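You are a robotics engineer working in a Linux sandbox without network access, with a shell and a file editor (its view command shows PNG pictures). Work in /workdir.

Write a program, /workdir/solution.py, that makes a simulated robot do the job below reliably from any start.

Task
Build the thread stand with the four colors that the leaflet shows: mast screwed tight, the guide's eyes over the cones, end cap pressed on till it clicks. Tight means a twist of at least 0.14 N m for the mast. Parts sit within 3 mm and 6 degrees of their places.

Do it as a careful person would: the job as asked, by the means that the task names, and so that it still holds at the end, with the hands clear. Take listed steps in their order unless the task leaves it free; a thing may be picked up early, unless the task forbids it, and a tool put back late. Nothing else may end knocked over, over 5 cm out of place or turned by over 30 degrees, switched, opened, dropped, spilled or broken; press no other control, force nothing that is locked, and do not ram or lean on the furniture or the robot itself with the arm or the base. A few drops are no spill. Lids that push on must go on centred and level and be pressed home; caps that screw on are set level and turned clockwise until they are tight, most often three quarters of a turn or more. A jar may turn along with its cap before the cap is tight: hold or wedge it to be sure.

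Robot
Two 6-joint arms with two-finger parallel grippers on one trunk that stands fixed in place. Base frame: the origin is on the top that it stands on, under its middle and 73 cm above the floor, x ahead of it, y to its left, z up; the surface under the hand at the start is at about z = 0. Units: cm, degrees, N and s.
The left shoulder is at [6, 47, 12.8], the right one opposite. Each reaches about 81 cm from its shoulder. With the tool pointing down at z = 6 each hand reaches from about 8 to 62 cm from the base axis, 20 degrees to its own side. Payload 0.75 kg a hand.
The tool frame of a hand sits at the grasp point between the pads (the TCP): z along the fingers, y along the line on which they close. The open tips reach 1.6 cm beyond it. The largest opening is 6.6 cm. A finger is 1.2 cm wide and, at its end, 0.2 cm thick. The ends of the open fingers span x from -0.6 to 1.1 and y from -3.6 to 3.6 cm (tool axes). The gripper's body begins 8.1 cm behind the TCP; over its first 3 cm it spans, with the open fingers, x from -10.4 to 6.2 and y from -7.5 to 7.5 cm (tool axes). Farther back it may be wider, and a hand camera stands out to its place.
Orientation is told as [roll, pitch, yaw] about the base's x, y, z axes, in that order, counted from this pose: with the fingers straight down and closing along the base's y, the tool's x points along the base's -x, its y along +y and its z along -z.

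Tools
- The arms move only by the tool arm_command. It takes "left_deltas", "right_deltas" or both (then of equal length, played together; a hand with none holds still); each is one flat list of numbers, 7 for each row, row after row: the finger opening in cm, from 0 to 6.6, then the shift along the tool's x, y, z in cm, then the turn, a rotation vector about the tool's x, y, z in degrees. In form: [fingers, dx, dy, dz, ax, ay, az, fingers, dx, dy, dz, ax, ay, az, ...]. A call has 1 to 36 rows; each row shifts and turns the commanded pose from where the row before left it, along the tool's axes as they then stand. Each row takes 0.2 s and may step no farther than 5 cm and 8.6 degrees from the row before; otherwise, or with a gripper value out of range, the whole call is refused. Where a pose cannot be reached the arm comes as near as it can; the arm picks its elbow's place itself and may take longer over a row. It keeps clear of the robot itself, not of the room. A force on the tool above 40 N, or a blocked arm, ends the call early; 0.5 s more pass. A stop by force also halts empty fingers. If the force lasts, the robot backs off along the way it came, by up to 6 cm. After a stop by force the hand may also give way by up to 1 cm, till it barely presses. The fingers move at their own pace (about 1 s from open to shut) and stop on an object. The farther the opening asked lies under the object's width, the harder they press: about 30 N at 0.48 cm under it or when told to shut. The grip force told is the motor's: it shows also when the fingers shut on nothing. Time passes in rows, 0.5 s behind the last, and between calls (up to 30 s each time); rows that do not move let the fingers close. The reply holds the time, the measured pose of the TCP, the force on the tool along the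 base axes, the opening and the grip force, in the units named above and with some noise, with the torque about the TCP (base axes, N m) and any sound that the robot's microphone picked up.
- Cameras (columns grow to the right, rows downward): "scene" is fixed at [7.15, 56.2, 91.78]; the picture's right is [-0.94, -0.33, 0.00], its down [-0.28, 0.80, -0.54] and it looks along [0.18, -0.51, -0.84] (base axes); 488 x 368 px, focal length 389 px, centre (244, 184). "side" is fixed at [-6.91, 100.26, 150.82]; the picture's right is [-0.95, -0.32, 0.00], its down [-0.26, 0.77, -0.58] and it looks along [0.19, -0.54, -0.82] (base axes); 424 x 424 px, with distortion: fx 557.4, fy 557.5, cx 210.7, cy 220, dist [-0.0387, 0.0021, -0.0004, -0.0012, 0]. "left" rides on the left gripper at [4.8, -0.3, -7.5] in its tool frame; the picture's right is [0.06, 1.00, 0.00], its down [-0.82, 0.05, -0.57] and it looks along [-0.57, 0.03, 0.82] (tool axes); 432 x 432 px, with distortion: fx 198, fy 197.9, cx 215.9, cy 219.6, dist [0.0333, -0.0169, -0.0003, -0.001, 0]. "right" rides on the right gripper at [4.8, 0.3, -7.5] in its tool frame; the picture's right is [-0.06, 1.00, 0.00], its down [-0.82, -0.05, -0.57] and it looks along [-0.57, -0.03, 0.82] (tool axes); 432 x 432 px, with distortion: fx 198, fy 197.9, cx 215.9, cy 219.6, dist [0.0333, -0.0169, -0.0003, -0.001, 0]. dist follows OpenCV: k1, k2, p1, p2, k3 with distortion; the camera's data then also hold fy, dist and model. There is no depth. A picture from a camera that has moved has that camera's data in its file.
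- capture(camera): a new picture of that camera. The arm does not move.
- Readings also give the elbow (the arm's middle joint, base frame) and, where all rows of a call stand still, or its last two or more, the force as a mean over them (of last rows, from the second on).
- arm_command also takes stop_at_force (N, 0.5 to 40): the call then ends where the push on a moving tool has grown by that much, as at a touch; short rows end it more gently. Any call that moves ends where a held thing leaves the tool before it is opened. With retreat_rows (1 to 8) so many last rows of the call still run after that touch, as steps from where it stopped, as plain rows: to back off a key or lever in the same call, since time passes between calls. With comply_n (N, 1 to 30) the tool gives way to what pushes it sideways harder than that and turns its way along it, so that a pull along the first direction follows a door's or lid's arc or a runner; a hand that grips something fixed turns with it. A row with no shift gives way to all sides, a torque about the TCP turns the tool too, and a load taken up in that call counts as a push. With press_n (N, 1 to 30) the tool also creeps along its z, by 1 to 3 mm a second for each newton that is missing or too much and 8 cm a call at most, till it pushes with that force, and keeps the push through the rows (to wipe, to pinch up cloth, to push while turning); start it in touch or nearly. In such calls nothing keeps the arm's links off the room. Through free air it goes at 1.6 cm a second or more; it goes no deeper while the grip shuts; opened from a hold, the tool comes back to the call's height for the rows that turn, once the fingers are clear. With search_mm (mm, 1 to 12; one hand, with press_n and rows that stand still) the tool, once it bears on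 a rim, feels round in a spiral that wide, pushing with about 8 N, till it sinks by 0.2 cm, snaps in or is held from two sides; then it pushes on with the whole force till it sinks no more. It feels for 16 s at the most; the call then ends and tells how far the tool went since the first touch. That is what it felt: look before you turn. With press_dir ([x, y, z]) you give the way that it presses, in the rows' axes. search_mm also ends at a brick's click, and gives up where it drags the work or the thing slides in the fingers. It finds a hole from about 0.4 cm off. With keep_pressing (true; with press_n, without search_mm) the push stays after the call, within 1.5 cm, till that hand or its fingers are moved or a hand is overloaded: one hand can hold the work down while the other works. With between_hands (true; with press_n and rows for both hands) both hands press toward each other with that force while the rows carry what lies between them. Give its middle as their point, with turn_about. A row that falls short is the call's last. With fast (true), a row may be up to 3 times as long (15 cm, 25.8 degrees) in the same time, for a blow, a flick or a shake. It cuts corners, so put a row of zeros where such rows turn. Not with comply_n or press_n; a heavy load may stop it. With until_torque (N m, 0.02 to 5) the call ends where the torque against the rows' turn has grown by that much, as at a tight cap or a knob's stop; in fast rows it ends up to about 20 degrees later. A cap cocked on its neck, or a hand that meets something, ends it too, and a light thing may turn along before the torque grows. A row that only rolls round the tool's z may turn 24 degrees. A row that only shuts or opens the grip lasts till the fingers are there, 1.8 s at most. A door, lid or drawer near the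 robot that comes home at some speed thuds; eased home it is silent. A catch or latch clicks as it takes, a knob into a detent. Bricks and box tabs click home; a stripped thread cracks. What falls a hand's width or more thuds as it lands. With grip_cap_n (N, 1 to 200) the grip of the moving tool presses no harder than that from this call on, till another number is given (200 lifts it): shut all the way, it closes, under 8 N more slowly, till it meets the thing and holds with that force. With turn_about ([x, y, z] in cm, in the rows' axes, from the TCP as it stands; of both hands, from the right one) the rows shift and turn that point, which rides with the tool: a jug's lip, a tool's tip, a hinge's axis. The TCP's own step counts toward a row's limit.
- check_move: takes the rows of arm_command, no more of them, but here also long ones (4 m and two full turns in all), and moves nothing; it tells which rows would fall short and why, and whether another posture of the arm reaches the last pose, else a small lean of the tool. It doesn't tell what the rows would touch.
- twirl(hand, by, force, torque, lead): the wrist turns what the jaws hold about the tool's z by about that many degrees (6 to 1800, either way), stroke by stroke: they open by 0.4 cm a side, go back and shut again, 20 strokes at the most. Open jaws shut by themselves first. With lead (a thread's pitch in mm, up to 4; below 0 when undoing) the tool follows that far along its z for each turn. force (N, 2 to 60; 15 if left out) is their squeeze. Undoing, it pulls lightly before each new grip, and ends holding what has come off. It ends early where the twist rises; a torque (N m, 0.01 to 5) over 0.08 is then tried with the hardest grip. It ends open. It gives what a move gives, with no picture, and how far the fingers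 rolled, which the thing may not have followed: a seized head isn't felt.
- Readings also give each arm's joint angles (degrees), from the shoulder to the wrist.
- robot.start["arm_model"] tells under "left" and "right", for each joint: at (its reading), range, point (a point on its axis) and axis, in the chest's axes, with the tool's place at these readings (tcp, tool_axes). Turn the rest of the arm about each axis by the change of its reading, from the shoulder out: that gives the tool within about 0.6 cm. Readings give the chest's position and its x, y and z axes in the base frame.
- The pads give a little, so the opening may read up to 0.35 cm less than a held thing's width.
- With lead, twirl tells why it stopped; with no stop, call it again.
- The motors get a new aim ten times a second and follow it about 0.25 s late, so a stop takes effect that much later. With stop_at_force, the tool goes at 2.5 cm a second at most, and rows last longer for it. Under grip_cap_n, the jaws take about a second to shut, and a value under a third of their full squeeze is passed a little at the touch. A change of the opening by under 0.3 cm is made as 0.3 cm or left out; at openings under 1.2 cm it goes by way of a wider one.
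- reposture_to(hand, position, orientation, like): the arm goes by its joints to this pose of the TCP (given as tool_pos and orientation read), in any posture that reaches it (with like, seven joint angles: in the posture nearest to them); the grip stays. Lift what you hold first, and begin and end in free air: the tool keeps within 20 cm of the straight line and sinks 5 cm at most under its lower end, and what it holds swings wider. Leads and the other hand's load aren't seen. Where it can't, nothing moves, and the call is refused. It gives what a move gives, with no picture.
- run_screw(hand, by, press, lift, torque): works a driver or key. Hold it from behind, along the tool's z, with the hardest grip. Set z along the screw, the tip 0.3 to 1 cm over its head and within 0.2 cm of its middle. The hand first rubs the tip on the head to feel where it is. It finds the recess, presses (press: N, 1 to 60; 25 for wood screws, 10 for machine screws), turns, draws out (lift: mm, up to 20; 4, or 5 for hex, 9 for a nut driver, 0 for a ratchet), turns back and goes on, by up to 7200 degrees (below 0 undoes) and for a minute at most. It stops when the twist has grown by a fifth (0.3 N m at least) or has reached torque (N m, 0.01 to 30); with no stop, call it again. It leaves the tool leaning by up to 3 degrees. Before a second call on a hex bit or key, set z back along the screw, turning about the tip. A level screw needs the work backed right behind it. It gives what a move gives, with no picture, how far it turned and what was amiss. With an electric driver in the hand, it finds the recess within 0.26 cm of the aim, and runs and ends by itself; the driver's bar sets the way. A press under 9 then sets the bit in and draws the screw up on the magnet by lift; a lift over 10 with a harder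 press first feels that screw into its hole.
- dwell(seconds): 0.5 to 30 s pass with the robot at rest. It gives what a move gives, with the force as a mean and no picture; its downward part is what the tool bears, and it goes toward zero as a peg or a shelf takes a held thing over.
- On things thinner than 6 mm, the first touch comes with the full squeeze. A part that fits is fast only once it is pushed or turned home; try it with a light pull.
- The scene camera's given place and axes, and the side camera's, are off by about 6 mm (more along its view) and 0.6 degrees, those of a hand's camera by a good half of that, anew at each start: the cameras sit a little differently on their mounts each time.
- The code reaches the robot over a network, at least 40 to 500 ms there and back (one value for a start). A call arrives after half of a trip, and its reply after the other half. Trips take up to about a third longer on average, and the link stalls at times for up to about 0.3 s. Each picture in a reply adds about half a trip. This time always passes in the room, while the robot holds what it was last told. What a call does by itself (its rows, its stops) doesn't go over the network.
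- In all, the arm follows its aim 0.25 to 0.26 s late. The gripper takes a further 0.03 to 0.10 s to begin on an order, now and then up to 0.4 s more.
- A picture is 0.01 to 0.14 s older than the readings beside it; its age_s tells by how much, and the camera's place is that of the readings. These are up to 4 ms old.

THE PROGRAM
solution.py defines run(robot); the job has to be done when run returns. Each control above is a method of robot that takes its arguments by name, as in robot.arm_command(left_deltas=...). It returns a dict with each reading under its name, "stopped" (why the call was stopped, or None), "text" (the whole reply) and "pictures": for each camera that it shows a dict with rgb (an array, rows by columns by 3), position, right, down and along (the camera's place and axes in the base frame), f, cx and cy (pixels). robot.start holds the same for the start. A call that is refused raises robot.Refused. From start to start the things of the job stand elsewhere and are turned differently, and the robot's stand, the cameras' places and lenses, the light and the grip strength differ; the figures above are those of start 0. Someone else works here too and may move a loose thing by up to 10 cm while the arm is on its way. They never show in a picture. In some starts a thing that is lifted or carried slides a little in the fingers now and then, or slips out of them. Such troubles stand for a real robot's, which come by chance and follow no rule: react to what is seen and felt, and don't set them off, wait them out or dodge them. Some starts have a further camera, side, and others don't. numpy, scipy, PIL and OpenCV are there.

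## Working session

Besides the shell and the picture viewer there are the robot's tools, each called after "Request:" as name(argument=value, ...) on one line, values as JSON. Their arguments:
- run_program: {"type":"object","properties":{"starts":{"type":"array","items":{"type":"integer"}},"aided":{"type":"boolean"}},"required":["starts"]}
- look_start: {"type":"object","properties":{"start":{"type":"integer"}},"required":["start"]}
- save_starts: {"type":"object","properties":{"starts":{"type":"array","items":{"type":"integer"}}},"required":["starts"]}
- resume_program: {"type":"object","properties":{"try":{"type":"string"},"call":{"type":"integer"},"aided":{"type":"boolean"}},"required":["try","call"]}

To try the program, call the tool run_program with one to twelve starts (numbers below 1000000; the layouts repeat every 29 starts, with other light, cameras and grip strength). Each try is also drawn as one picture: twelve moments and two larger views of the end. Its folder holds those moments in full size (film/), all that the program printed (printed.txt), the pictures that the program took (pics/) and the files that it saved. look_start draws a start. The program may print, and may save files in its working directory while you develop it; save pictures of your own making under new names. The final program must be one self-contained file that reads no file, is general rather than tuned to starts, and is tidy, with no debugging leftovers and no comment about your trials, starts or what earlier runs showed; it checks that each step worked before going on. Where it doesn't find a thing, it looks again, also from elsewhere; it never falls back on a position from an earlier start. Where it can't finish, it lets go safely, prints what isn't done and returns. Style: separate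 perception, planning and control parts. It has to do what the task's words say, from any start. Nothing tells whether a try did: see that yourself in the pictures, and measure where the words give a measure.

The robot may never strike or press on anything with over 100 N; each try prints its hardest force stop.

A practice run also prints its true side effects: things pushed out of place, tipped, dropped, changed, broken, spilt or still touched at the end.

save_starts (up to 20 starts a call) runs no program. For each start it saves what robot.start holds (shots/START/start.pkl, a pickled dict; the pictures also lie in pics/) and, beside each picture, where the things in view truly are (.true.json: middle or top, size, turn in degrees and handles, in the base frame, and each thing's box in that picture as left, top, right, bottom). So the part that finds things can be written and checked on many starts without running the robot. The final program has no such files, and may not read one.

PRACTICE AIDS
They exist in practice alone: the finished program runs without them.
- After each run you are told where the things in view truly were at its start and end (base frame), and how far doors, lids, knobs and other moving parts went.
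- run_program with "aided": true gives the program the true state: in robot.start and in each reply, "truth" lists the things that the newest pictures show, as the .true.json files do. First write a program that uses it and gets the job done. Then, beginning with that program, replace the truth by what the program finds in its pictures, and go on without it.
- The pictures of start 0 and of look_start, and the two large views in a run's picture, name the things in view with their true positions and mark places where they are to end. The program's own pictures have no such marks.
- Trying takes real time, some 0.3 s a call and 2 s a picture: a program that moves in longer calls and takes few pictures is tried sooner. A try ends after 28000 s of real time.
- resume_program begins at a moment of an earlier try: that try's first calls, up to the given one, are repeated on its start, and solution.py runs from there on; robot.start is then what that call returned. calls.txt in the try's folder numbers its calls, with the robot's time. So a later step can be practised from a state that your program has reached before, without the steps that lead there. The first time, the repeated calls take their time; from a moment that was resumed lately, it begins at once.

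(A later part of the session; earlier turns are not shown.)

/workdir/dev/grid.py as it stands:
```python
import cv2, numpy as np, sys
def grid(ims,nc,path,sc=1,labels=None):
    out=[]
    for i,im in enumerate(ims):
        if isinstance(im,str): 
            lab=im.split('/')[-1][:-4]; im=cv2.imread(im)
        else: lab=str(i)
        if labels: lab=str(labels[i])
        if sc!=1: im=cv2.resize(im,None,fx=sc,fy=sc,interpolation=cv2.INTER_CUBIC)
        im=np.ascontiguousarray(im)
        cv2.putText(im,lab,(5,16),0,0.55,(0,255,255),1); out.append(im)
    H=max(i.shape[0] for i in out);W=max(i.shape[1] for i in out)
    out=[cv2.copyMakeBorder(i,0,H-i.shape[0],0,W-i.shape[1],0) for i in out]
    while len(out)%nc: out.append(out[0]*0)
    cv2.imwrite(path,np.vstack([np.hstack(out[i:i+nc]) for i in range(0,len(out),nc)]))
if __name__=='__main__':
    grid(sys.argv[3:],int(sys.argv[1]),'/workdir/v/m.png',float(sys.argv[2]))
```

```bash
cd /workdir && cat src/85_job.py src/90_run.py dev/rec.py dev/build.py dev/dry.py
```

```text
# ======================================================================================
# Control: the assembly
# ======================================================================================
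PEEKS = [(0, 0, 0), (0, 2.5, 0), (0, -2.5, 0), (2.5, 0, 0), (-2.5, 0, 0)]
TIGHT = 0.27  # N m as read at the wrist, with its friction; the mast needs 0.14
FEELING_STEP = 0.22


def has_slid(before, after):
    """Whether two poses of a held part differ by more than their measuring does."""
    change = before.inverse() @ after
    return abs(change.p[2]) > 0.4 or change.tilt > 6


class Assembler(Worker):
    """Fits the parts to the base."""

    def aim(self, arm, step):
        """Looks at the load and at what it goes onto: its pose on the seat, as this arm reckons places."""
        room, hover = self.room, arm.pose
        for peek in PEEKS:
            pose = hover.shifted(hover.R @ peek * [1, 1, 0])
            if any(peek):
                if self.space(arm).posture(pose) is None:
                    continue
                self.slide(arm, pose)
            view, support = self.look(arm), room.one(step.support)
            if step.support is not BASE:
                room.refit(room.one(BASE), [view])
            if room.refit(support, [view]):
                break
        else:
            raise Trouble(f"the {step.support.name} is not where it was")
        seat = Pose(support.pose(step.on_support), room.one(BASE).pose.R)
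        seat, held = arm.pose @ view.tool.inverse() @ seat, arm.pose @ arm.load.pose
        return Pose(seat.p, swing(held.axis, seat.axis) @ held.R) if step.shape.spins else seat

    def feel(self, arm, top, up, play):
        """Lowers the load in small steps, keeping its foot centred, past the tool pose `top` at which it
        meets its pin. Returns whether it went on, and how far off centre it was when it last went freely."""
        foot, q = arm.load.pose.p, arm.solve(top)
        if q is None:
            raise Trouble("the pin is out of reach")
        down = arm.steer(q, foot) @ -up
        self.hands.follow({arm: np.array([arm.q, q - HOVER * down, q - 0.6 * down])}, 1.0)
        lag, pauses, miss = 0.0, 3, arm.pose(foot) - top(foot)
        while lag < 0.25 and miss @ up > -0.5:
            height, side = miss @ up, miss - up * (miss @ up)
            if lag < 0.1:
                offset = side
            pause = pauses > 0 and np.linalg.norm(side) > 0.65 * play and -0.05 < height < 0.4
            pauses, step = pauses - pause, 0.0 if pause else FEELING_STEP
            self.hands.nudge(arm, -side - up * step, foot)
            miss = arm.pose(foot) - top(foot)
            lag = max(0.0, lag + 0.73 * step - (height - miss @ up))
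        return lag < 0.25, offset

    def lower(self, arm, seat):
        """Takes a load that has gone onto its pin down to its seat; tells whether it got there."""
        before = arm.load.pose
        self.look(arm)
        if arm.load.doubted or has_slid(before, arm.load.pose):
            return False
        side = seat.local(arm.pose(before.p))[:2]
        self.slide(arm, seat @ Pose((*side, -0.3)) @ before.inverse(), speed=0.9, free=False)
        return seat.local(arm.pose(before.p))[2] < 0.8

    def press(self, arm, down):
        """Presses the load home with a growing force; tells whether it clicked."""
        q = arm.q
        for force in range(3, 34, 3):
            if self.clicked():
                break
            self.hands.send({arm: arm.rows([q + arm.bend(q, down * force)]) + arm.still(2)})
        return self.clicked()

    def clicked(self):
        return "snap" in self.hands.heard or "click" in self.hands.heard

    def insert(self, arm, step, tool):
        """Puts the load on its seat, feeling round for the pin if it misses, unless it slides in the fingers."""
        handling, up, planned = step.handling, self.room.one(BASE).pose.axis, arm.load.pose
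        high = tool.shifted(up * (handling.entry + 2 * HOVER))
        self.travel(arm, high if self.space(arm).posture(high) is not None else high.shifted(-up * HOVER))
        search, self.hands.heard = Search(handling.play), ""
        for _ in range(16):
            seat, aimed = self.aim(arm, step), search.likeliest()
            if arm.load.doubted or has_slid(planned, arm.load.pose):
                return
            top = (seat @ arm.load.pose.inverse()).shifted(aimed + up * handling.entry)
            on, offset = self.feel(arm, top, up, handling.play)
            if on and self.lower(arm, seat) and (step.shape is not CAP or self.press(arm, -up)):
                break
            search.missed(aimed + offset)
            self.slide(arm, arm.pose.shifted(up * (HOVER + (top.p - arm.pose.p) @ up)), speed=1.0)
        else:
            raise Trouble(f"the {step.shape.name} does not go onto its pin")
        base = self.room.one(BASE)
        view = self.release(arm, Pose(self.room.one(step.support).pose(step.on_support), seat.R))
        self.room.refit(base, [view])

    def seated(self, step):
        """Whether the step's part is on its seat; from then on it moves with the base."""
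        base = self.room.one(BASE).pose
        for part in self.room.all(step.shape):
            if step.accepts(base, part.pose) and (step.shape is not CAP or self.clicked()):
                part.seat = base.inverse() @ part.pose
                return True
        return False

    def fit(self, step):
        """Brings a part to its seat, from wherever it lies or is held."""
        for _ in range(8):
            if self.seated(step):
                return
            if not any(arm.load for arm in self.arms):
                if step.shape is CAP:
                    self.inspect(self.room.one(CAP))
                planner = Planner(self.room, self.arms, step)
                part, *how = planner.grasp()
                self.pick(part, *how, planner.lift(part.pose))
            for arm in [arm for arm in self.arms if arm.load]:
                self.park(self.hands.other(arm))
                planner, hold = Planner(self.room, self.arms, step), held(arm.load, arm.width)
                tool, final = (planner.aside(arm, hold), False) if arm.load.doubted else planner.destination(arm, hold)
                if final:
                    self.insert(arm, step, tool)
                else:
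                    self.put_down(arm, tool)
        raise Trouble(f"the {step.shape.name} does not sit right")

    def tighten(self, arm, path):
        """Turns on in small steps with the hardest grip; tells whether the mast got tight."""
        twists = []
        for q in joint_steps(path, 2)[1:]:
            self.hands.send({arm: arm.rows([q]) + arm.still(2)})
            twists.append(-arm.torque @ arm.pose.axis)
            if twists[-1] >= TIGHT or sum(twist > 0.7 * TIGHT for twist in twists) >= 4:
                return True
            if len(twists) >= 8 and max(twists[-3:]) < 0.1:
                break
        return False

    def screw(self):
        """Turns the mast home stroke by stroke with a light grip, then tight with a hard one."""
        room, hands = self.room, self.hands
        mast, base = room.one(MAST), room.one(BASE)
        arm, hold = screwing_plan(room, self.arms, mast)
        self.park(hands.other(arm))
        arm.grip, space = hold.wide, Space(room, arm, hold.wide, ignore=mast)
        tools = stroke(space, mast.pose, hold.pose)
        self.travel(arm, space.backed(tools[len(tools) // 2]))
        view = self.look(arm)
        if not (room.refit(base, [view]) and room.refit(mast, [view])):
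            raise Trouble("the mast is not where it was")
        axis = arm.pose @ view.tool.inverse() @ thread_axis(base.pose, mast.pose)
        tools = stroke(space, axis, hold.pose)
        path = np.array([arm.solve(tool) for tool in tools])
        at, turned, snug, tight = len(tools) // 2, 0, False, False
        self.slide(arm, tools[at])
        while not tight and turned < 9 * 360:
            hands.follow({arm: np.vstack([arm.q, path[at::-1]])}, 4.2)
            self.settle(arm, tools[0], 0.12)
            hands.set_grip(arm, 0, grip_cap_n=200 if snug else 12)
            if abs(arm.opening - hold.width) > 0.7:
                raise Trouble("the fingers did not close on the mast as they should")
            own = path - path[0] + arm.q
            if snug:
                tight = snug = self.tighten(arm, own)
            else:
                snug = hands.follow({arm: own}, 4.2, free=False, until_torque=0.1)
            at = int(joint_distance(path, arm.q).argmin())
            turned += 10 * at
            hands.relax(arm)
            hands.set_grip(arm, hold.wide, grip_cap_n=200)
            arm.resume()
        self.back_off(arm)
        room.place(mast, base.pose @ Pose(BOSS + UP * MAST_SEATED))
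        view = self.look(arm)
        if not (room.refit(base, [view]) and room.refit(mast, [view]) and tight):
            raise Trouble("the mast does not get tight")

    def do(self, step):
        self.fit(step)
        if step.shape is MAST:
            self.screw()

    def read_leaflet(self):
        """Surveys the table until all parts are found and the leaflet's colours are plain."""
        views = self.first_survey()
        for turn in range(1, 5):
            leaflets = self.room.all(LEAFLET)
            colours = read_colours(views, leaflets[0].pose, self.room.parts) if leaflets else None
            if colours and (turn > 2 or all(len(self.room.all(shape)) >= count for shape, count in INVENTORY.items())):
                return colours
            views = views + self.survey(turn)
        raise Trouble("the leaflet can't be read")

    def persist(self, step, troubles):
        """Does a step; after trouble it looks over the table and takes the step up from what it sees."""
        for attempt in range(6):
            try:
                if attempt:
                    self.recover()
                    self.survey(attempt - 1, step)
                return self.do(step)
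            except troubles as trouble:
                print(f"{step.shape.name}: {trouble}")
        raise Trouble(f"gave up on the {step.shape.name}")

    def clear_hands(self, step):
        """Sets down what is still held for a step, and parks both arms."""
        self.recover()
        for arm in [arm for arm in self.arms if arm.load]:
            self.put_down(arm, Planner(self.room, self.arms, step).aside(arm, held(arm.load, arm.width)))
        for arm in sorted(self.arms, key=lambda arm: abs(arm.pose.p[1])):
            self.park(arm)
def run(robot):
    assembler, troubles = Assembler(robot), (Trouble, robot.Refused)
    steps = None
    try:
        colours = assembler.read_leaflet()
        print("The leaflet shows:", ", ".join(colours))
        steps = assembly_steps(colours)
        while steps:
            assembler.persist(steps[0], troubles)
            steps.pop(0)
        print("The thread stand is built.")
    except troubles as trouble:
        left = "the whole stand" if steps is None else ", ".join(step.shape.name for step in steps)
        print(f"Stopped: {trouble}. Not done: {left}.")
    try:
        assembler.clear_hands(steps[0] if steps else None)
    except troubles as trouble:
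        print(f"The hands are not parked: {trouble}.")
import resource, pickle, time, traceback, json
np.set_printoptions(suppress=True, linewidth=200)
REC = {'views': [], 'calls': [], 'marks': {}, 'fits': []}
RESUME = None
NOTE = open('note.txt', 'a')
def note(*a): print(*[np.round(x, 2) if isinstance(x, (np.ndarray, float, np.floating)) else x for x in a], file=NOTE, flush=True)
def pp(p): return 'p%s t%.1f/%.0f y%.1f' % (np.round(p.p, 2), p.tilt, heading(p.axis), p.yaw)
def pr(p): return None if p is None else (p.p, p.R)
SHAPES = {s.name: s for s in INVENTORY}
def pstate(parts): return [(p.shape.name, pr(p.pose), pr(p.seat)) for p in parts]
def unstate(l):
    out = []
    for n, p, s in l: out.append(Part(SHAPES[n], Pose(*p))); out[-1].seat = s and Pose(*s)
    return out
def _slim(v):
    d = dict(v.__dict__); d.pop('cache'); d.pop('pixels')
    for k in ('read', 'pose', 'tool', 'read_tool'): d[k] = pr(d[k])
    d['carried'] = pstate(v.carried); return d
def wrap_method(owner, name, before=None, after=None):
    inner = getattr(owner, name)
    def outer(*a, **k):
        state = before(*a, **k) if before else None
        r = inner(*a, **k)
        if after: after(state, r, *a, **k)
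        return r
    setattr(owner, name, outer)
def _pic(_, v, self, arm):
    v.index = len(REC['views']); v.call = self.robot.n; REC['views'].append(v); cv2.imwrite('v%d.png' % v.index, v.pixels)
    if v.index > 70 or v.index > 18 and REC.get('step') is not None:
        for i, old in enumerate(REC['views'][:-20] if REC.get('step') is None else REC['views'][:-2]):
            if not isinstance(old, dict): REC['views'][i] = _slim(old)
wrap_method(Hands, 'picture', after=_pic)
def _look(_, v, self, arm): v.parts = pstate(self.room.parts); v.board = pr(self.room.board)
wrap_method(Worker, 'look', after=_look)
LAST = []
_fit_pose = fit_pose
def fit_pose(*a, **k):
    f = _fit_pose(*a, **k); LAST.append(f); return f
def _refit0(self, part, views): LAST.clear(); return part.pose
def _refit1(old, r, self, part, views):
    note(' refit', part.shape.name, 'v%d' % views[0].index, len(views), pp(part.pose), 'moved', part.pose.p - old.p, ' '.join('%.2f/%d' % (f.share, f.count) for f in LAST), '' if r else 'FAILED')
    REC['fits'].append((part.shape.name, [v.index for v in views], pr(old), pr(part.pose)))
wrap_method(Room, 'refit', _refit0, _refit1)
_fit_load = fit_load
def fit_load(view, load):
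    old = load.pose; LAST.clear(); ok = _fit_load(view, load); f = best_fit(LAST); turn = rotvec(load.pose.R @ old.R.T); g = old.local([0, 0, 0])
    note(' load', 'v%d' % view.index, 'slid', load.pose(g), 'turned', turn, '%.2f/%d' % (f.share, f.count), 'WIDE' if len(LAST) > 5 else '', '' if ok else 'LOST', 'g%.2f' % view.opening); return ok
wrap_method(Worker, 'pick', lambda self, part, arm, hold, tool, lift: note('PICK', part.shape.name, arm.hand, 'lean %.0f' % hold.lean, pp(part.pose), 'q', arm.solve(tool).round(0)))
wrap_method(Worker, 'put_down', lambda self, arm, tool: note('PUTDOWN', arm.hand, pp(tool)))
wrap_method(Worker, 'inspect', after=lambda _, r, self, part: note('INSPECTED', pp(part.pose)))
wrap_method(Worker, 'survey', lambda self, turn, step=None: note('SURVEY', turn))
wrap_method(Worker, 'settle', lambda self, *a: self.hands.robot.n, lambda n, r, self, arm, pose, tol: note(' settled', self.hands.robot.n - n, arm.pose.p - pose.p))
wrap_method(Worker, 'travel', after=lambda _, r, self, arm, pose: note(' travelled', arm.hand, arm.pose.p - pose.p))
wrap_method(Room, 'take_stock', after=lambda _, r, self, *a: note('STOCK', len(self.parts), 'board', self.calibration.x[-3:], *['\n   %s %s' % (p.shape.name, pp(p.pose)) for p in self.parts]))
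wrap_method(Calibration, 'solve', after=lambda _, r, *a: note('CALIB', r))
wrap_method(Assembler, 'insert', lambda self, arm, step, tool: (mark(self, 'insert%d' % REC['step']), note('INSERT', arm.hand, 'q', arm.solve(tool).round(0))))
TRACE = []
def _nudge(*a): TRACE.append(a[-3].pose(a[-1]))
wrap_method(Hands, 'nudge', _nudge)
def _feel(_, r, self, arm, top, up, play):
    T = np.array(TRACE + [arm.pose(arm.load.pose.p)]) - top(arm.load.pose.p); h = T @ up
    note('FEEL', r[0], 'off', r[1][:2], 'h', h, 'side', np.linalg.norm(T - h[:, None] * up, axis=1), 'Fz', arm.force[2])
wrap_method(Assembler, 'feel', lambda *a: TRACE.clear(), _feel)
wrap_method(Search, 'likeliest', after=lambda _, r, self: r.any() and note('AIMED', r))
wrap_method(Assembler, 'lower', after=lambda _, r, self, arm, seat: note('LOWER', r, seat.local(arm.pose(arm.load.pose.p)), 'F', arm.force))
wrap_method(Assembler, 'press', after=lambda _, r, self, arm, down: note('PRESS', r, arm.force))
wrap_method(Assembler, 'screw', lambda self: (mark(self, 'screw'), note('SCREW')))
wrap_method(Assembler, 'tighten', after=lambda _, r, self, arm, path: note('TIGHTEN', r, arm.hand, arm.torque, 'lean', angle_between(arm.pose.axis, -UP)))
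def _seated(_, r, self, step):
    if r: note('SEATED', step.shape.name, *[pp(step.seat.inverse() @ p.seat) for p in self.room.all(step.shape) if p.seat and step.accepts(self.room.one(BASE).pose, p.pose)])
wrap_method(Assembler, 'seated', after=_seated)
def _trouble(self, text): Exception.__init__(self, text); note('TROUBLE', text, [f.name for f in traceback.extract_stack()[-6:-1]])
Trouble.__init__ = _trouble
def _persist(self, step, troubles): REC['step'] = step.index; mark(self, 'step%d' % step.index); note('STEP', step.index, step.shape.name, 'MB', resource.getrusage(resource.RUSAGE_SELF).ru_maxrss // 1024)
wrap_method(Assembler, 'persist', _persist)
_steps = assembly_steps
def assembly_steps(colours):
    steps = _steps(colours)
    for i, s in enumerate(steps): s.index = i
    return steps[RESUME[2]['step'] if RESUME else 0:]
def mark(c, name):
    cal = c.hands.calibration
    REC['marks'].setdefault(name, pickle.loads(pickle.dumps((c.hands.robot.n, dict(step=REC['step'], cal=(cal.x, cal.mean, cal.info), parts=pstate(c.room.parts), gains=c.hands.gains,
        arms=[(a.way, a.aim, None, a.grip, a.width, a.load and pstate([a.load])) for a in c.arms])))))
_read = Assembler.read_leaflet
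def read_leaflet(c):
    if not RESUME: return _read(c)
    s = RESUME[2]; cal = c.hands.calibration; cal.x, cal.mean, cal.info = s['cal']; c.hands.gains = s['gains']; c.room.parts = unstate(s['parts']); c.hands.robot.n = RESUME[0]
    c.hands.note(c.hands.robot.dwell(seconds=.5))
    for a, (a.way, a.aim, a.play, a.grip, a.width, l) in zip(c.arms, s['arms']): a.load = l and unstate(l)[0]
    return ['blue', 'white', 'black', 'beige']
Assembler.read_leaflet = read_leaflet
class Logged:
    def __init__(s, robot): s.r = robot; s.start = robot.start; s.Refused = robot.Refused; s.n = 0
    def __getattr__(s, name):
        def call(**k):
            try: r = getattr(s.r, name)(**k)
            except s.Refused as e: note('REFUSED', e); raise
            s.n += 1
            if name != 'capture':
                hs = [h for h in ('left', 'right') if h + '_deltas' in k]
                note('  #%d %.1fs' % (s.n, r['clock']), {a: b for a, b in k.items() if not a.endswith('_deltas')} or '', *[
                    '%s n%d %s %s F%s T%s g%.2f/%.0f' % (h[0], len(k.get(h + '_deltas', ())) // 7, r[h + '_tool_pos'], r[h + '_orientation'], r[h + '_contact_force'], r[h + '_torque'], r[h + '_opening'], r[h + '_gripper_force']) for h in hs], r['stopped'] or '')
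                extra = [l for l in r['text'].split('\n') if not l.startswith(('left', 'right', 'clock', 'chest', 'stops so far'))]
                if extra: note('TEXT', ' | '.join(extra)[:300])
                REC['calls'].append((s.n, k, {a: b for a, b in r.items() if a != 'pictures'}))
            elif r.get('truth'):
                REC['calls'].append((s.n, k, {'truth': r['truth']}))
            return r
        return call
_run = run
def run(robot):
    robot = Logged(robot)
    try: _run(robot)
    except Exception: print(traceback.format_exc()[-600:]); note('CRASH', traceback.format_exc())
    note('CALLS', robot.n, 'MB', resource.getrusage(resource.RUSAGE_SELF).ru_maxrss // 1024, 'cpu', time.process_time())
    pickle.dump(dict(REC, start={k: v for k, v in robot.start.items() if k != 'pictures'}, views=[v if isinstance(v, dict) else _slim(v) for v in REC['views']]), open('log.pkl', 'wb'))
import glob,sys,pickle,base64
def text(extra=(),pre=''):
    t='\n\n'.join(open(f).read().rstrip('\n')+'\n' for f in sorted(glob.glob('/workdir/src/*.py'))+list(extra)).replace('\n\n\n\n','\n\n\n')
    return t+pre
if __name__=='__main__':
    a=sys.argv[1:]; pre=''
    if a and a[0]=='--state':
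        run,name=a[1].split(':'); a=a[2:]
        L=pickle.load(open(glob.glob(f'/workdir/runs/{run}*/log.pkl')[0],'rb')); n,s=L['marks'][name]
        pre='\nimport base64\nRESUME=(%d,%r,pickle.loads(base64.b64decode(%r)))\n'%(n,name,base64.b64encode(pickle.dumps(s)).decode()); print('resume call',n, list(L['marks']))
    open('/workdir/solution.py','w').write(text(a,pre))
"""Kinematic dry run of the planning on all layouts."""
from t17 import *
import traceback
KN={'cone stand base':BASE,'cone holder':HOLDER,'mast':MAST,'peg block':PEG_BLOCK,'end cap':CAP,'thread guide':GUIDE,'leaflet':LEAFLET,**{c+' thread cone':CONES[c] for c in THREAD_COLOURS}}
def parts_of(s):
    T=truth(s); out=[]; tb=[t for t in T if t['name']=='green work board'][0]
    for t in T:
        sh=KN.get(t['name'])
        if sh is None: continue
        x,y,z=t['centre']; z0=t['foot_top_z'][0]; tilt=t.get('tilt',0)
        if sh is LEAFLET: p=flat_pose(x,y,0,t['yaw']+90)@Pose((-9.9,0,0))
        elif sh is BASE:
            p=flat_pose(x,y,.9,t['yaw']); p=p.turned([0,-tilt,0],np.array([21,y,.9])); p=p.shifted(np.r_[(np.array([x,y,z])-p(sh.middle))[:2],0])
        elif sh is GUIDE: p=flat_pose(x,y,z0,t['yaw'])@Pose((0,2.85,0))
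        elif sh is PEG_BLOCK: p=flat_pose(x,y,z0,t['yaw'])
        elif tilt>45:
            p=Pose(R=rot(UP*(AZ+(94 if sh is CAP else -81)))@rot([0,tilt,0])); g=.9*(abs(y-tb['centre'][1])<45 and abs(x-34.5)<13.5); p=p.shifted(np.array([x,y,0])-p(sh.middle)*[1,1,0]); p=p.raised(g-p(sh.corners)[:,2].min())
        elif tilt>0:
            p=Pose(R=rot([-tilt*np.sign(y),0,0])); p=p.shifted(np.array([x,y,z])-p(sh.middle))
        else: p=flat_pose(x,y,z0)
        out.append(Part(sh,p))
    return tb['centre'],out
class Robot: pass
class DryHands(Hands):
    def send(self,rows,**o): return False
    def follow(self,paths,speed=3.5,free=True,**o):
        for a,p in paths.items():
            self.rows+=len(a.paced(p,speed))+3; a.read_q=p[-1]-self.calibration.offsets(a.hand,p[-1]); a.opening=a.grip or a.opening
            if a.load and a.load.shape in(MAST,GUIDE):
                t=max((a.place(q)[0]@a.load.pose).tilt for q in p)
                if t>15: log.append('tilt%d'%t)
        if 'until_torque' in o: self.turn+=1; return self.turn>2
    def set_grip(self,a,o,**k): a.grip=o; a.opening=o or self.w
class V: pass
class Dry(Assembler):
    def look(self,a): v=V(); v.tool=a.pose; return v
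    def pick(self,part,arm,hold,tool,lift):
        self.hands.w=hold.width; log.append('%s%d'%(arm.hand[0].upper(),hold.lean)+('h' if part.shape is GUIDE and hold.width>2 else 'b' if part.shape is GUIDE and hold.width<1 else '')); super().pick(part,arm,hold,tool,lift)
    def insert(self,arm,step,tool):
        q=arm.solve(tool.raised(step.handling.entry+HOVER)); c=Planner(self.room,self.arms,step).fitting(arm,held(arm.load,arm.width))[0]
        if c>6: log.append('(c%d e%d)'%(c,q[2]))
        super().insert(arm,step,tool)
    def put_down(self,arm,tool): log.append('>(%d,%d)'%tuple(tool.p[:2])); super().put_down(arm,tool)
    def press(self,*a): self.hands.heard='snap'; return True
    def tighten(self,arm,path): log.append('screw %s%d/%d'%(arm.hand[0].upper(),angle_between(arm.pose.axis,-self.room.one(BASE).pose.axis),10*len(path))); return True
    def inspect(self,part):
        arm=min(self.arms,key=lambda arm:flat_distance(arm.chain.shoulder,part.middle)); self.park(self.hands.other(arm)); arm.grip=6.6
        P=side_views(self.space(arm),part.middle); log.append('i%d'%len(P))
        for p in P: self.travel(arm,p)
    def screw(self): self.hands.w=2.5; super().screw()
Room.refit=lambda *a:True
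_route=Space.route
def route(self,a,b,c):
    r=_route(self,a,b,c)
    if r is None: log.append('!%.0f'%c)
    return r
Space.route=route
AZ=0
if __name__=='__main__':
  for s in [int(a) for a in sys.argv[1:]] or [s for s in range(29) if s!=22]:
    r=Robot(); r.start=pickle.load(open(f'/workdir/shots/{s}/start.pkl','rb')); log=[]; t0=time.time()
    d=Dry(r); H=d.hands; H.__class__=DryHands; H.rows=0; H.turn=0; b,d.room.parts=parts_of(s); H.calibration.x[-3:]=b[0],b[1],0
    for a in d.arms: a.read_q=a.solve(mirrored(a,OUTER_SURVEY[-1],d.board_shift()))
    try:
        for st in assembly_steps(['blue','white','black','beige']):
            log.append('|'+{HOLDER:'',MAST:'M ',GUIDE:'G ',CAP:'C '}.get(st.shape,'c')); d.do(st)
        d.clear_hands(None)
    except Trouble as e: log.append('TROUBLE '+str(e))
    print(s,'%.0fs/%.0fs'%(time.time()-t0,H.rows*.2),''.join(l if l[0] in '|>' or l[0] in 'LR' else ' '+l for l in log),flush=True)
```

```bash
cd /workdir && ls runs | tail -12 && cat dev/S.py dev/t50.py dev/t51.py dev/t55.py && awk '/^STEP 8/{f=1} f' runs/029_start0/note.txt | grep -v "^   [a-z]" | cut -c1-210 | head -70
```

```text
024_start12
025_start0
025_start12
026_start12
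027_start12
027_start9
028_start12
028_start9
029_start0
029_start12
029_start21
029_start3
import sys,glob,pickle,time; sys.path.insert(0,'/workdir/dev')
for _f in sorted(glob.glob('/workdir/src/*.py')): exec(compile(open(_f).read(),_f,'exec'))
from grid import grid
np.set_printoptions(suppress=True,linewidth=200,precision=2)
def rpose(st,h): return Pose(st[h+'_tool_pos'],Rotation.from_euler('xyz',st[h+'_orientation'],degrees=True).as_matrix()@TOOL_DOWN)
def probe_views(run):
    L=pickle.load(open(run+'/log.pkl','rb')); st=L[0]['r']; ch={h:Chain(st,h) for h in('left','right')}; V=[]
    for e in L:
        if e['kind']=='cap' and e['c'] in ch:
            h=e['c']; v=View(e['r']['pictures'][h],h,np.array(e['state'][h+'_joint angles'])[Chain.JOINTS],rpose(e['state'],h),e['state'][h+'_opening']); v.balance(np.ones(3)); V.append(v)
    return ch,V

def shot_views(s):
    st=pickle.load(open(f'/workdir/shots/{s}/start.pkl','rb')); ch={h:Chain(st,h) for h in('left','right')}; V=[]
    for h in ch:
        v=View(st['pictures'][h],h,np.array(st[h+'_joint angles'])[Chain.JOINTS],rpose(st,h),st[h+'_opening']); v.balance(np.ones(3)); V.append(v)
    return ch,V
def bgr(v,sc=1,gain=1):
    im=np.clip(v.colour*gain,0,255).astype(np.uint8)[:,:,::-1].copy()
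    return im if sc==1 else cv2.resize(im,None,fx=sc,fy=sc,interpolation=cv2.INTER_CUBIC)
def dots(im,uv,col,sc=1):
    for u in np.reshape(uv,(-1,2)):
        x,y=np.round((u+.5)*sc-.5).astype(int)
        if 0<=x<im.shape[1] and 0<=y<im.shape[0]: im[y:y+1+(sc>1.5),x:x+1+(sc>1.5)]=col
def overlay(v,parts,sc=2,gain=1.3,metal=True):
    im=bgr(v,sc,gain)
    for p in parts:
        P,n=contour(v,[p.pose(x) for x in p.shape.pieces],finger_hulls(v),(),3); dots(im,v.project(P),(255,0,255),sc)
        if metal and p.shape.plain:
            P,n=contour(v,[p.pose(x) for x in p.shape.plain],finger_hulls(v),(),4); dots(im,v.project(P),(255,255,0),sc)
    return im
def zoom(v,parts,at,half=60,n=380,gain=1.3):
    c=v.project(np.array(at,float)); sc=n/2/half
    M=np.array([[sc,0,n/2-c[0]*sc],[0,sc,n/2-c[1]*sc]]); im=cv2.warpAffine(bgr(v,1,gain),M,(n,n),flags=cv2.INTER_CUBIC)
    for p in parts:
        for pcs,h,col in ((p.shape.pieces,p.shape.holes,(255,0,255)),(p.shape.plain,[],(255,255,0))):
            if pcs: P,_=contour(v,[p.pose(x) for x in pcs],finger_hulls(v)); dots(im,(v.project(P)-c)*sc+n/2,col,1)
    return im
SHAPES={s.name:s for s in INVENTORY}
def unstate(l):
    out=[]
    for n,p,s in l: out.append(Part(SHAPES[n],Pose(*p))); out[-1].seat=s and Pose(*s)
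    return out
def pp(p): return 'p%s t%.1f/%.0f y%.1f' % (np.round(p.p, 2), p.tilt, heading(p.axis), p.yaw)
def load(run):
    f=glob.glob(f'/workdir/runs/{run}*/log.pkl')[0]; L=pickle.load(open(f,'rb')); V=[]
    for d in L['views']:
        d=dict(d); px=d.pop('rgb',None); v=View.__new__(View); v.__dict__.update(d); v.cache={}; v.carried=unstate(d.get('carried',[])); v.parts=unstate(d.get('parts',[]))
        v.pixels=px if px is not None else cv2.imread(f[:-7]+'v%d.png'%d['index'])
        for k in ('read','pose','tool','read_tool'): setattr(v,k,Pose(*d[k]))
        V.append(v)
    return L,V
def recal(run):
    L,V=load(run); ch={h:Chain(L['start'],h) for h in('left','right')}; C=Calibration(ch); q=C.solve(V); return L,V,C,q
from S import *
L,V=load(sys.argv[1]); ims=[]
for i in sys.argv[2:]:
    v=V[int(i)]; im=overlay(v,[p for p in v.parts+v.carried if p.shape is not LEAFLET],1.5,1.2); cv2.putText(im,i,(5,20),0,.7,(0,255,255),2); ims.append(im)
while len(ims)%3: ims.append(ims[0]*0)
cv2.imwrite('/workdir/v/m.png',np.vstack([np.hstack(ims[i:i+3]) for i in range(0,len(ims),3)]))
from S import *
L,V=load('023_start9'); L2,V2=load('023_start12'); L0,V0=load('023_start0')
def marked(v,p,others,half=50,n=500,gain=1.3,at=None):
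    c=v.project(p.middle if at is None else p.pose(at)); sc=n/2/half
    M=np.array([[sc,0,n/2-c[0]*sc],[0,sc,n/2-c[1]*sc]]); im=cv2.warpAffine(bgr(v,1,gain),M,(n,n),flags=cv2.INTER_CUBIC)
    for P,nr,ins in outlines(v,p.shape,p.pose,blockers(v,others,p.middle)):
        uv=v.project(P); off,q=find_edges(v,uv,nr,ins,2); ok=(abs(off)<1)&(q>.3)
        for m,col in ((ok,(0,255,0)),(~ok&(q>.3),(0,0,255)),(q<=.3,(255,0,255))): dots(im,((uv[m]-c)*sc+n/2+.5)/2-.5,col,2)
    return im
if __name__=='__main__':
  ims=[]
  for v in (V[52],V2[47]):
    p=[p for p in v.parts if p.shape is CONES['black']][0]; ims.append(marked(v,p,[q for q in v.parts if q is not p],at=UP*9))
  for v in (V0[44],V0[53]):
    c=v.carried[0]; v.carried=[]; P=likely_slips(v,c.shape,c.pose,v.tool([0,0,1.1])); print([round((c.pose.inverse()@p).tilt) for p in P])
    F=[fit_pose([v],c.shape,p,(3,3,3,.3,.3,.3),reaches=WIDE_SEARCH) for p in P]; print(['%.2f/%d'%(f.share,f.count) for f in F]); f=best_fit(F); print(pp(v.tool.inverse()@f.pose),pp(v.tool.inverse()@c.pose))
    ims.append(marked(v,Part(c.shape,f.pose),[],90))
  cv2.imwrite('/workdir/v/m.png',np.hstack(ims))
from S import *
for run in('023_start0','023_start9','023_start12'):
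    L,V=load(run)
    for v in V:
        if v.carried:
            c=v.carried[0]; v.carried=[]; ld=Part(c.shape,v.tool.inverse()@c.pose); old=ld.pose; t=time.time(); ok=fit_load(v,ld); ch=old.inverse()@ld.pose
            v.carried=[]; f=fit_pose([v],c.shape,v.tool@ld.pose,(.01,)*6,reaches=(2,))
            if f.share<.8 or ch.tilt>2 or np.linalg.norm(ch.p)>.2 or time.time()-t>1: print(run,v.index,c.shape.name,ok,'%.2f/%d'%(f.share,f.count),ch.p,'%.1f'%ch.tilt,'%.1fs'%(time.time()-t))
    for name,idx,old,new in L['fits']:
        if name in('black cone','thread guide','mast','end cap') and len(idx)==1:
            v=V[idx[0]]; r=Room.__new__(Room); r.parts=v.parts; r.calibration=type('C',(),{'board':Pose(*v.board)}); p=r.all(SHAPES[name])[0]; p.pose=Pose(*old); ok=r.refit(p,[v]); f=fit_pose([v],p.shape,p.pose,(.01,)*6,r.others(p),reaches=(2,))
            print('  ',run,idx,name,ok,'%.2f/%d'%(f.share,f.count),pp(p.pose))
STEP 8 mast MB 266
PICK mast left lean 0 p[26.75 41.81  2.47] t0.1/27 y179.8 q [ 14. -27. 118.   0.  90.  -5.]
  #318 417.1s  l n14 [26.46, 41.34, 28.5] [-3.1, -2.2, -15.5] F[3.1, -2.3, 2.3] T[0.1, 0.17, -0.03] g4.55/0 
 travelled left [-0.4   0.05  0.47]
 refit mast v85 1 p[26.7  41.75  2.56] t0.3/29 y179.8 moved [-0.05 -0.06  0.09] 0.97/66 
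  #320 419.0s  l n5 [26.99, 41.26, 22.14] [-3.4, -0.3, -15.0] F[1.0, -0.7, 2.5] T[0.06, 0.2, -0.03] g4.55/0 
 settled 0 [0.14 0.01 0.03]
  #321 420.5s  l n2 [26.94, 41.23, 22.05] [-3.7, -0.2, -15.0] F[0.2, 0.2, 4.4] T[0.13, 0.08, -0.01] g2.48/30 
  #322 422.3s  l n6 [27.07, 41.19, 26.01] [-3.7, -0.1, -15.2] F[-2.0, -0.4, -5.1] T[0.03, -0.21, 0.03] g2.48/30 
 load v86 slid [0.04 0.06 0.03] turned [ 0.13 -0.03  0.  ] 0.99/69   g2.48
INSERT left q [81. 21. 61. -5. 99. -2.]
  #324 430.9s  l n26 [14.61, 2.2, 27.15] [1.8, -0.3, -80.7] F[-2.7, 9.4, -4.1] T[0.17, -0.03, 0.01] g2.48/30 
 travelled left [-0.09  0.15  0.01]
 load v87 slid [-0.1  -0.02  0.15] turned [0.32 3.06 0.1 ] 0.81/57 WIDE  g2.48
 refit base v87 1 p[20.45  3.92  0.65] t5.0/-173 y109.9 moved [-0.04  0.05  0.02] 0.99/84 
  #326 434.1s  l n6 [14.74, 2.38, 24.29] [1.6, -3.4, -79.9] F[-0.7, 5.4, -2.0] T[-0.18, -0.01, 0.0] g2.48/30 
  #327 435.0s  l n1 [14.92, 2.38, 24.27] [2.1, -3.3, -79.8] F[-1.6, 6.4, -3.0] T[-0.2, 0.01, 0.04] g2.48/30 
  #328 435.9s  l n1 [14.83, 2.37, 24.25] [1.9, -3.3, -79.8] F[-0.5, 6.4, -4.0] T[-0.04, -0.04, -0.03] g2.48/30 
  #329 436.8s  l n1 [14.78, 2.28, 24.14] [1.7, -3.2, -79.9] F[-1.3, 8.7, -4.8] T[-0.16, -0.07, 0.04] g2.48/30 
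  #330 437.6s  l n1 [14.83, 2.13, 24.12] [1.7, -3.7, -79.9] F[0.2, -3.4, 2.7] T[0.18, 0.09, 0.03] g2.48/30 
  #331 438.5s  l n1 [14.88, 2.3, 23.99] [2.0, -3.0, -79.8] F[-1.2, 6.3, -3.0] T[-0.3, 0.03, -0.04] g2.48/30 
  #332 439.3s  l n1 [14.87, 2.19, 24.0] [1.9, -3.3, -79.9] F[0.4, -2.0, 5.9] T[0.39, -0.12, 0.04] g2.48/30 
FEEL False off [-0.13  0.04] h [ 0.17  0.14  0.13  0.02 -0.01 -0.13 -0.12] side [0.19 0.21 0.1  0.13 0.29 0.15 0.09] Fz 5.9
  #333 440.8s  l n4 [14.79, 2.15, 25.53] [1.9, -3.2, -80.0] F[-1.1, 7.5, -5.3] T[-0.21, 0.06, 0.0] g2.48/29 
 load v88 slid [ 0.09 -0.04 -0.11] turned [-0.6  -2.29 -0.19] 0.78/53   g2.48
 refit base v88 1 p[20.45  3.91  0.65] t5.0/-172 y109.9 moved [ 0.   -0.01  0.  ] 0.99/71 
AIMED [0.04 0.   0.  ]
  #335 442.8s  l n4 [14.93, 2.36, 24.77] [1.3, -1.7, -80.2] F[0.0, -0.5, 2.4] T[0.18, 0.01, 0.04] g2.48/30 
  #336 443.6s  l n1 [14.94, 2.3, 24.58] [1.3, -1.4, -80.2] F[-0.4, 1.3, 0.8] T[0.16, 0.05, 0.03] g2.48/30 
  #337 444.4s  l n1 [14.96, 2.25, 24.11] [1.2, -1.1, -80.2] F[-0.5, 5.2, -3.0] T[-0.14, 0.01, -0.02] g2.48/29 
  #338 445.3s  l n1 [14.95, 2.22, 24.02] [1.2, -1.0, -80.2] F[-2.3, 8.1, -4.3] T[-0.2, -0.03, -0.02] g2.48/30 
  #339 446.1s  l n1 [14.95, 2.22, 24.02] [1.2, -1.0, -80.2] F[-1.8, 6.8, -3.1] T[-0.14, -0.01, -0.01] g2.48/31 
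  #340 447.2s  l n1 [15.0, 2.14, 23.89] [1.3, -0.9, -80.2] F[-0.4, 0.5, -0.5] T[0.12, 0.09, -0.01] g2.48/30 
  #341 448.0s  l n1 [15.0, 2.08, 23.86] [1.3, -1.0, -80.2] F[-0.7, 3.9, -1.6] T[-0.07, 0.05, -0.03] g2.48/30 
  #342 448.9s  l n1 [15.0, 2.07, 23.84] [1.3, -1.0, -80.2] F[-0.5, -1.4, 2.9] T[0.3, 0.1, 0.0] g2.48/30 
FEEL False off [-0.    0.02] h [ 0.74  0.55  0.08 -0.   -0.   -0.13 -0.16 -0.18] side [0.05 0.03 0.08 0.09 0.09 0.02 0.07 0.08] Fz 2.9
  #343 450.4s  l n4 [14.82, 1.97, 25.59] [1.3, -0.8, -80.2] F[-0.8, 5.8, -2.8] T[0.02, 0.07, -0.01] g2.48/30 
 load v89 slid [-0.02  0.05 -0.  ] turned [-0.03  0.06  0.  ] 0.79/55 WIDE  g2.48
 refit base v89 1 p[20.44  3.92  0.66] t5.0/-172 y109.9 moved [-0.01  0.01  0.01] 0.99/76 
AIMED [ 0.   -0.04  0.  ]
  #345 453.2s  l n4 [14.8, 2.31, 24.58] [1.5, -1.9, -80.0] F[-0.8, 2.4, 0.0] T[-0.05, 0.06, -0.02] g2.48/30 
  #346 454.1s  l n1 [14.75, 2.31, 24.28] [1.3, -1.4, -79.9] F[-0.4, 2.9, -0.9] T[-0.11, -0.07, -0.04] g2.48/30 
  #347 454.9s  l n1 [14.83, 2.3, 24.23] [1.6, -1.3, -79.9] F[-1.5, 4.0, -2.2] T[-0.05, 0.08, 0.0] g2.48/31 
  #348 455.8s  l n1 [14.8, 2.27, 24.23] [1.3, -1.3, -79.9] F[-1.0, 2.8, -1.4] T[0.1, -0.02, -0.01] g2.48/30 
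  #349 456.6s  l n1 [14.79, 2.23, 24.18] [1.3, -1.4, -79.9] F[-0.9, 1.1, 0.9] T[0.18, 0.1, -0.02] g2.48/30 
  #350 457.5s  l n1 [14.9, 2.1, 24.0] [1.6, -1.5, -79.9] F[-1.0, 3.2, -1.2] T[-0.15, 0.05, -0.02] g2.48/30 
  #351 458.3s  l n1 [14.91, 2.23, 23.81] [1.5, -0.7, -79.8] F[0.6, 3.2, -2.5] T[-0.27, -0.22, 0.0] g2.48/29 
  #352 459.2s  l n1 [14.9, 2.2, 23.71] [1.4, -0.7, -79.8] F[-1.0, 2.4, 1.0] T[0.35, -0.12, 0.01] g2.48/30 
  #353 460.0s  l n1 [14.91, 2.03, 23.51] [1.3, -0.7, -79.8] F[-0.2, 3.4, 0.2] T[0.34, -0.05, 0.02] g2.48/30 
FEEL True off [0.   0.18] h [ 0.56  0.26  0.21  0.21  0.16 -0.02 -0.21 -0.31 -0.51] side [0.13 0.1  0.12 0.07 0.07 0.23 0.22 0.18 0.04] Fz 0.2
 load v90 slid [ 0.04 -0.01 -0.02] turned [-0.14  0.07  0.  ] 0.81/54   g2.48
  #355 461.6s  l n3 [14.86, 2.09, 23.1] [1.2, -1.5, -80.1] F[1.3, -9.9, 4.2] T[0.34, -0.2, 0.04] g2.48/30 
LOWER True [-0.15  0.16 -0.05] F [ 1.3 -9.9  4.2]
  #356 462.6s  l n2 [14.85, 2.08, 23.1] [1.2, -1.5, -80.1] F[0.5, 1.0, -1.7] T[0.2, -0.02, 0.01] g2.48/30 
  #357 463.9s  l n2 [14.81, 2.06, 23.13] [1.1, -1.6, -80.2] F[-1.0, 2.0, -1.9] T[0.19, -0.04, -0.02] g3.99/0 
  #358 465.8s  l n6 [14.45, 2.03, 29.19] [1.2, -2.2, -81.1] F[-2.2, 10.3, -6.7] T[-0.23, 0.05, -0.01] g3.99/0 
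 refit mast v91 1 p[16.23  2.7   3.86] t1.9/-165 y116.6 moved [-0.41  0.09  0.19] 0.45/25 0.61/38 
 refit base v91 1 p[20.38  3.9   0.66] t5.0/-172 y110.1 moved [-0.06 -0.02 -0.  ] 0.95/84 
SEATED mast p[0.24 0.28 0.22] t3.1/-107 y6.5
SCREW
  #360 468.1s  l n4 [15.37, 2.28, 29.61] [-1.2, -0.7, -71.5] F[-2.3, 10.2, -6.9] T[-0.2, -0.11, 0.03] g4.58/0 
 travelled left [-0.14 -0.07  0.11]
 refit base v92 1 p[20.4   3.86  0.66] t5.0/-172 y110.1 moved [ 0.02 -0.03 -0.  ] 0.96/87 
 refit mast v92 1 p[16.2   2.74  3.91] t1.2/-121 y116.7 moved [-0.05  0.08  0.05] 0.62/37 0.63/38 
  #362 470.3s  l n6 [16.19, 2.41, 23.04] [1.7, -1.5, -76.5] F[2.4, -10.1, 2.8] T[0.11, 0.09, 0.01] g4.58/0 
  #363 475.7s  l n23 [15.84, 2.21, 22.37] [-1.6, 0.2, 82.9] F[0.9, 2.6, -0.7] T[-0.06, 0.02, -0.02] g4.58/0 
  #364 476.6s  l n1 [15.95, 2.39, 23.53] [-2.4, 1.2, 82.9] F[0.5, -1.4, -2.2] T[-0.02, 0.06, -0.03] g4.58/0 
  #365 477.4s  l n1 [16.13, 2.26, 23.02] [-2.6, 0.6, 82.9] F[1.2, -0.5, 2.5] T[0.22, 0.11, 0.02] g4.58/0 
  #366 478.3s  l n1 [16.01, 2.24, 22.81] [-2.2, 0.4, 82.9] F[-0.1, -1.5, 2.1] T[-0.12, -0.11, -0.01] g4.58/0 
 settled 3 [-0.01 -0.07 -0.19]
```

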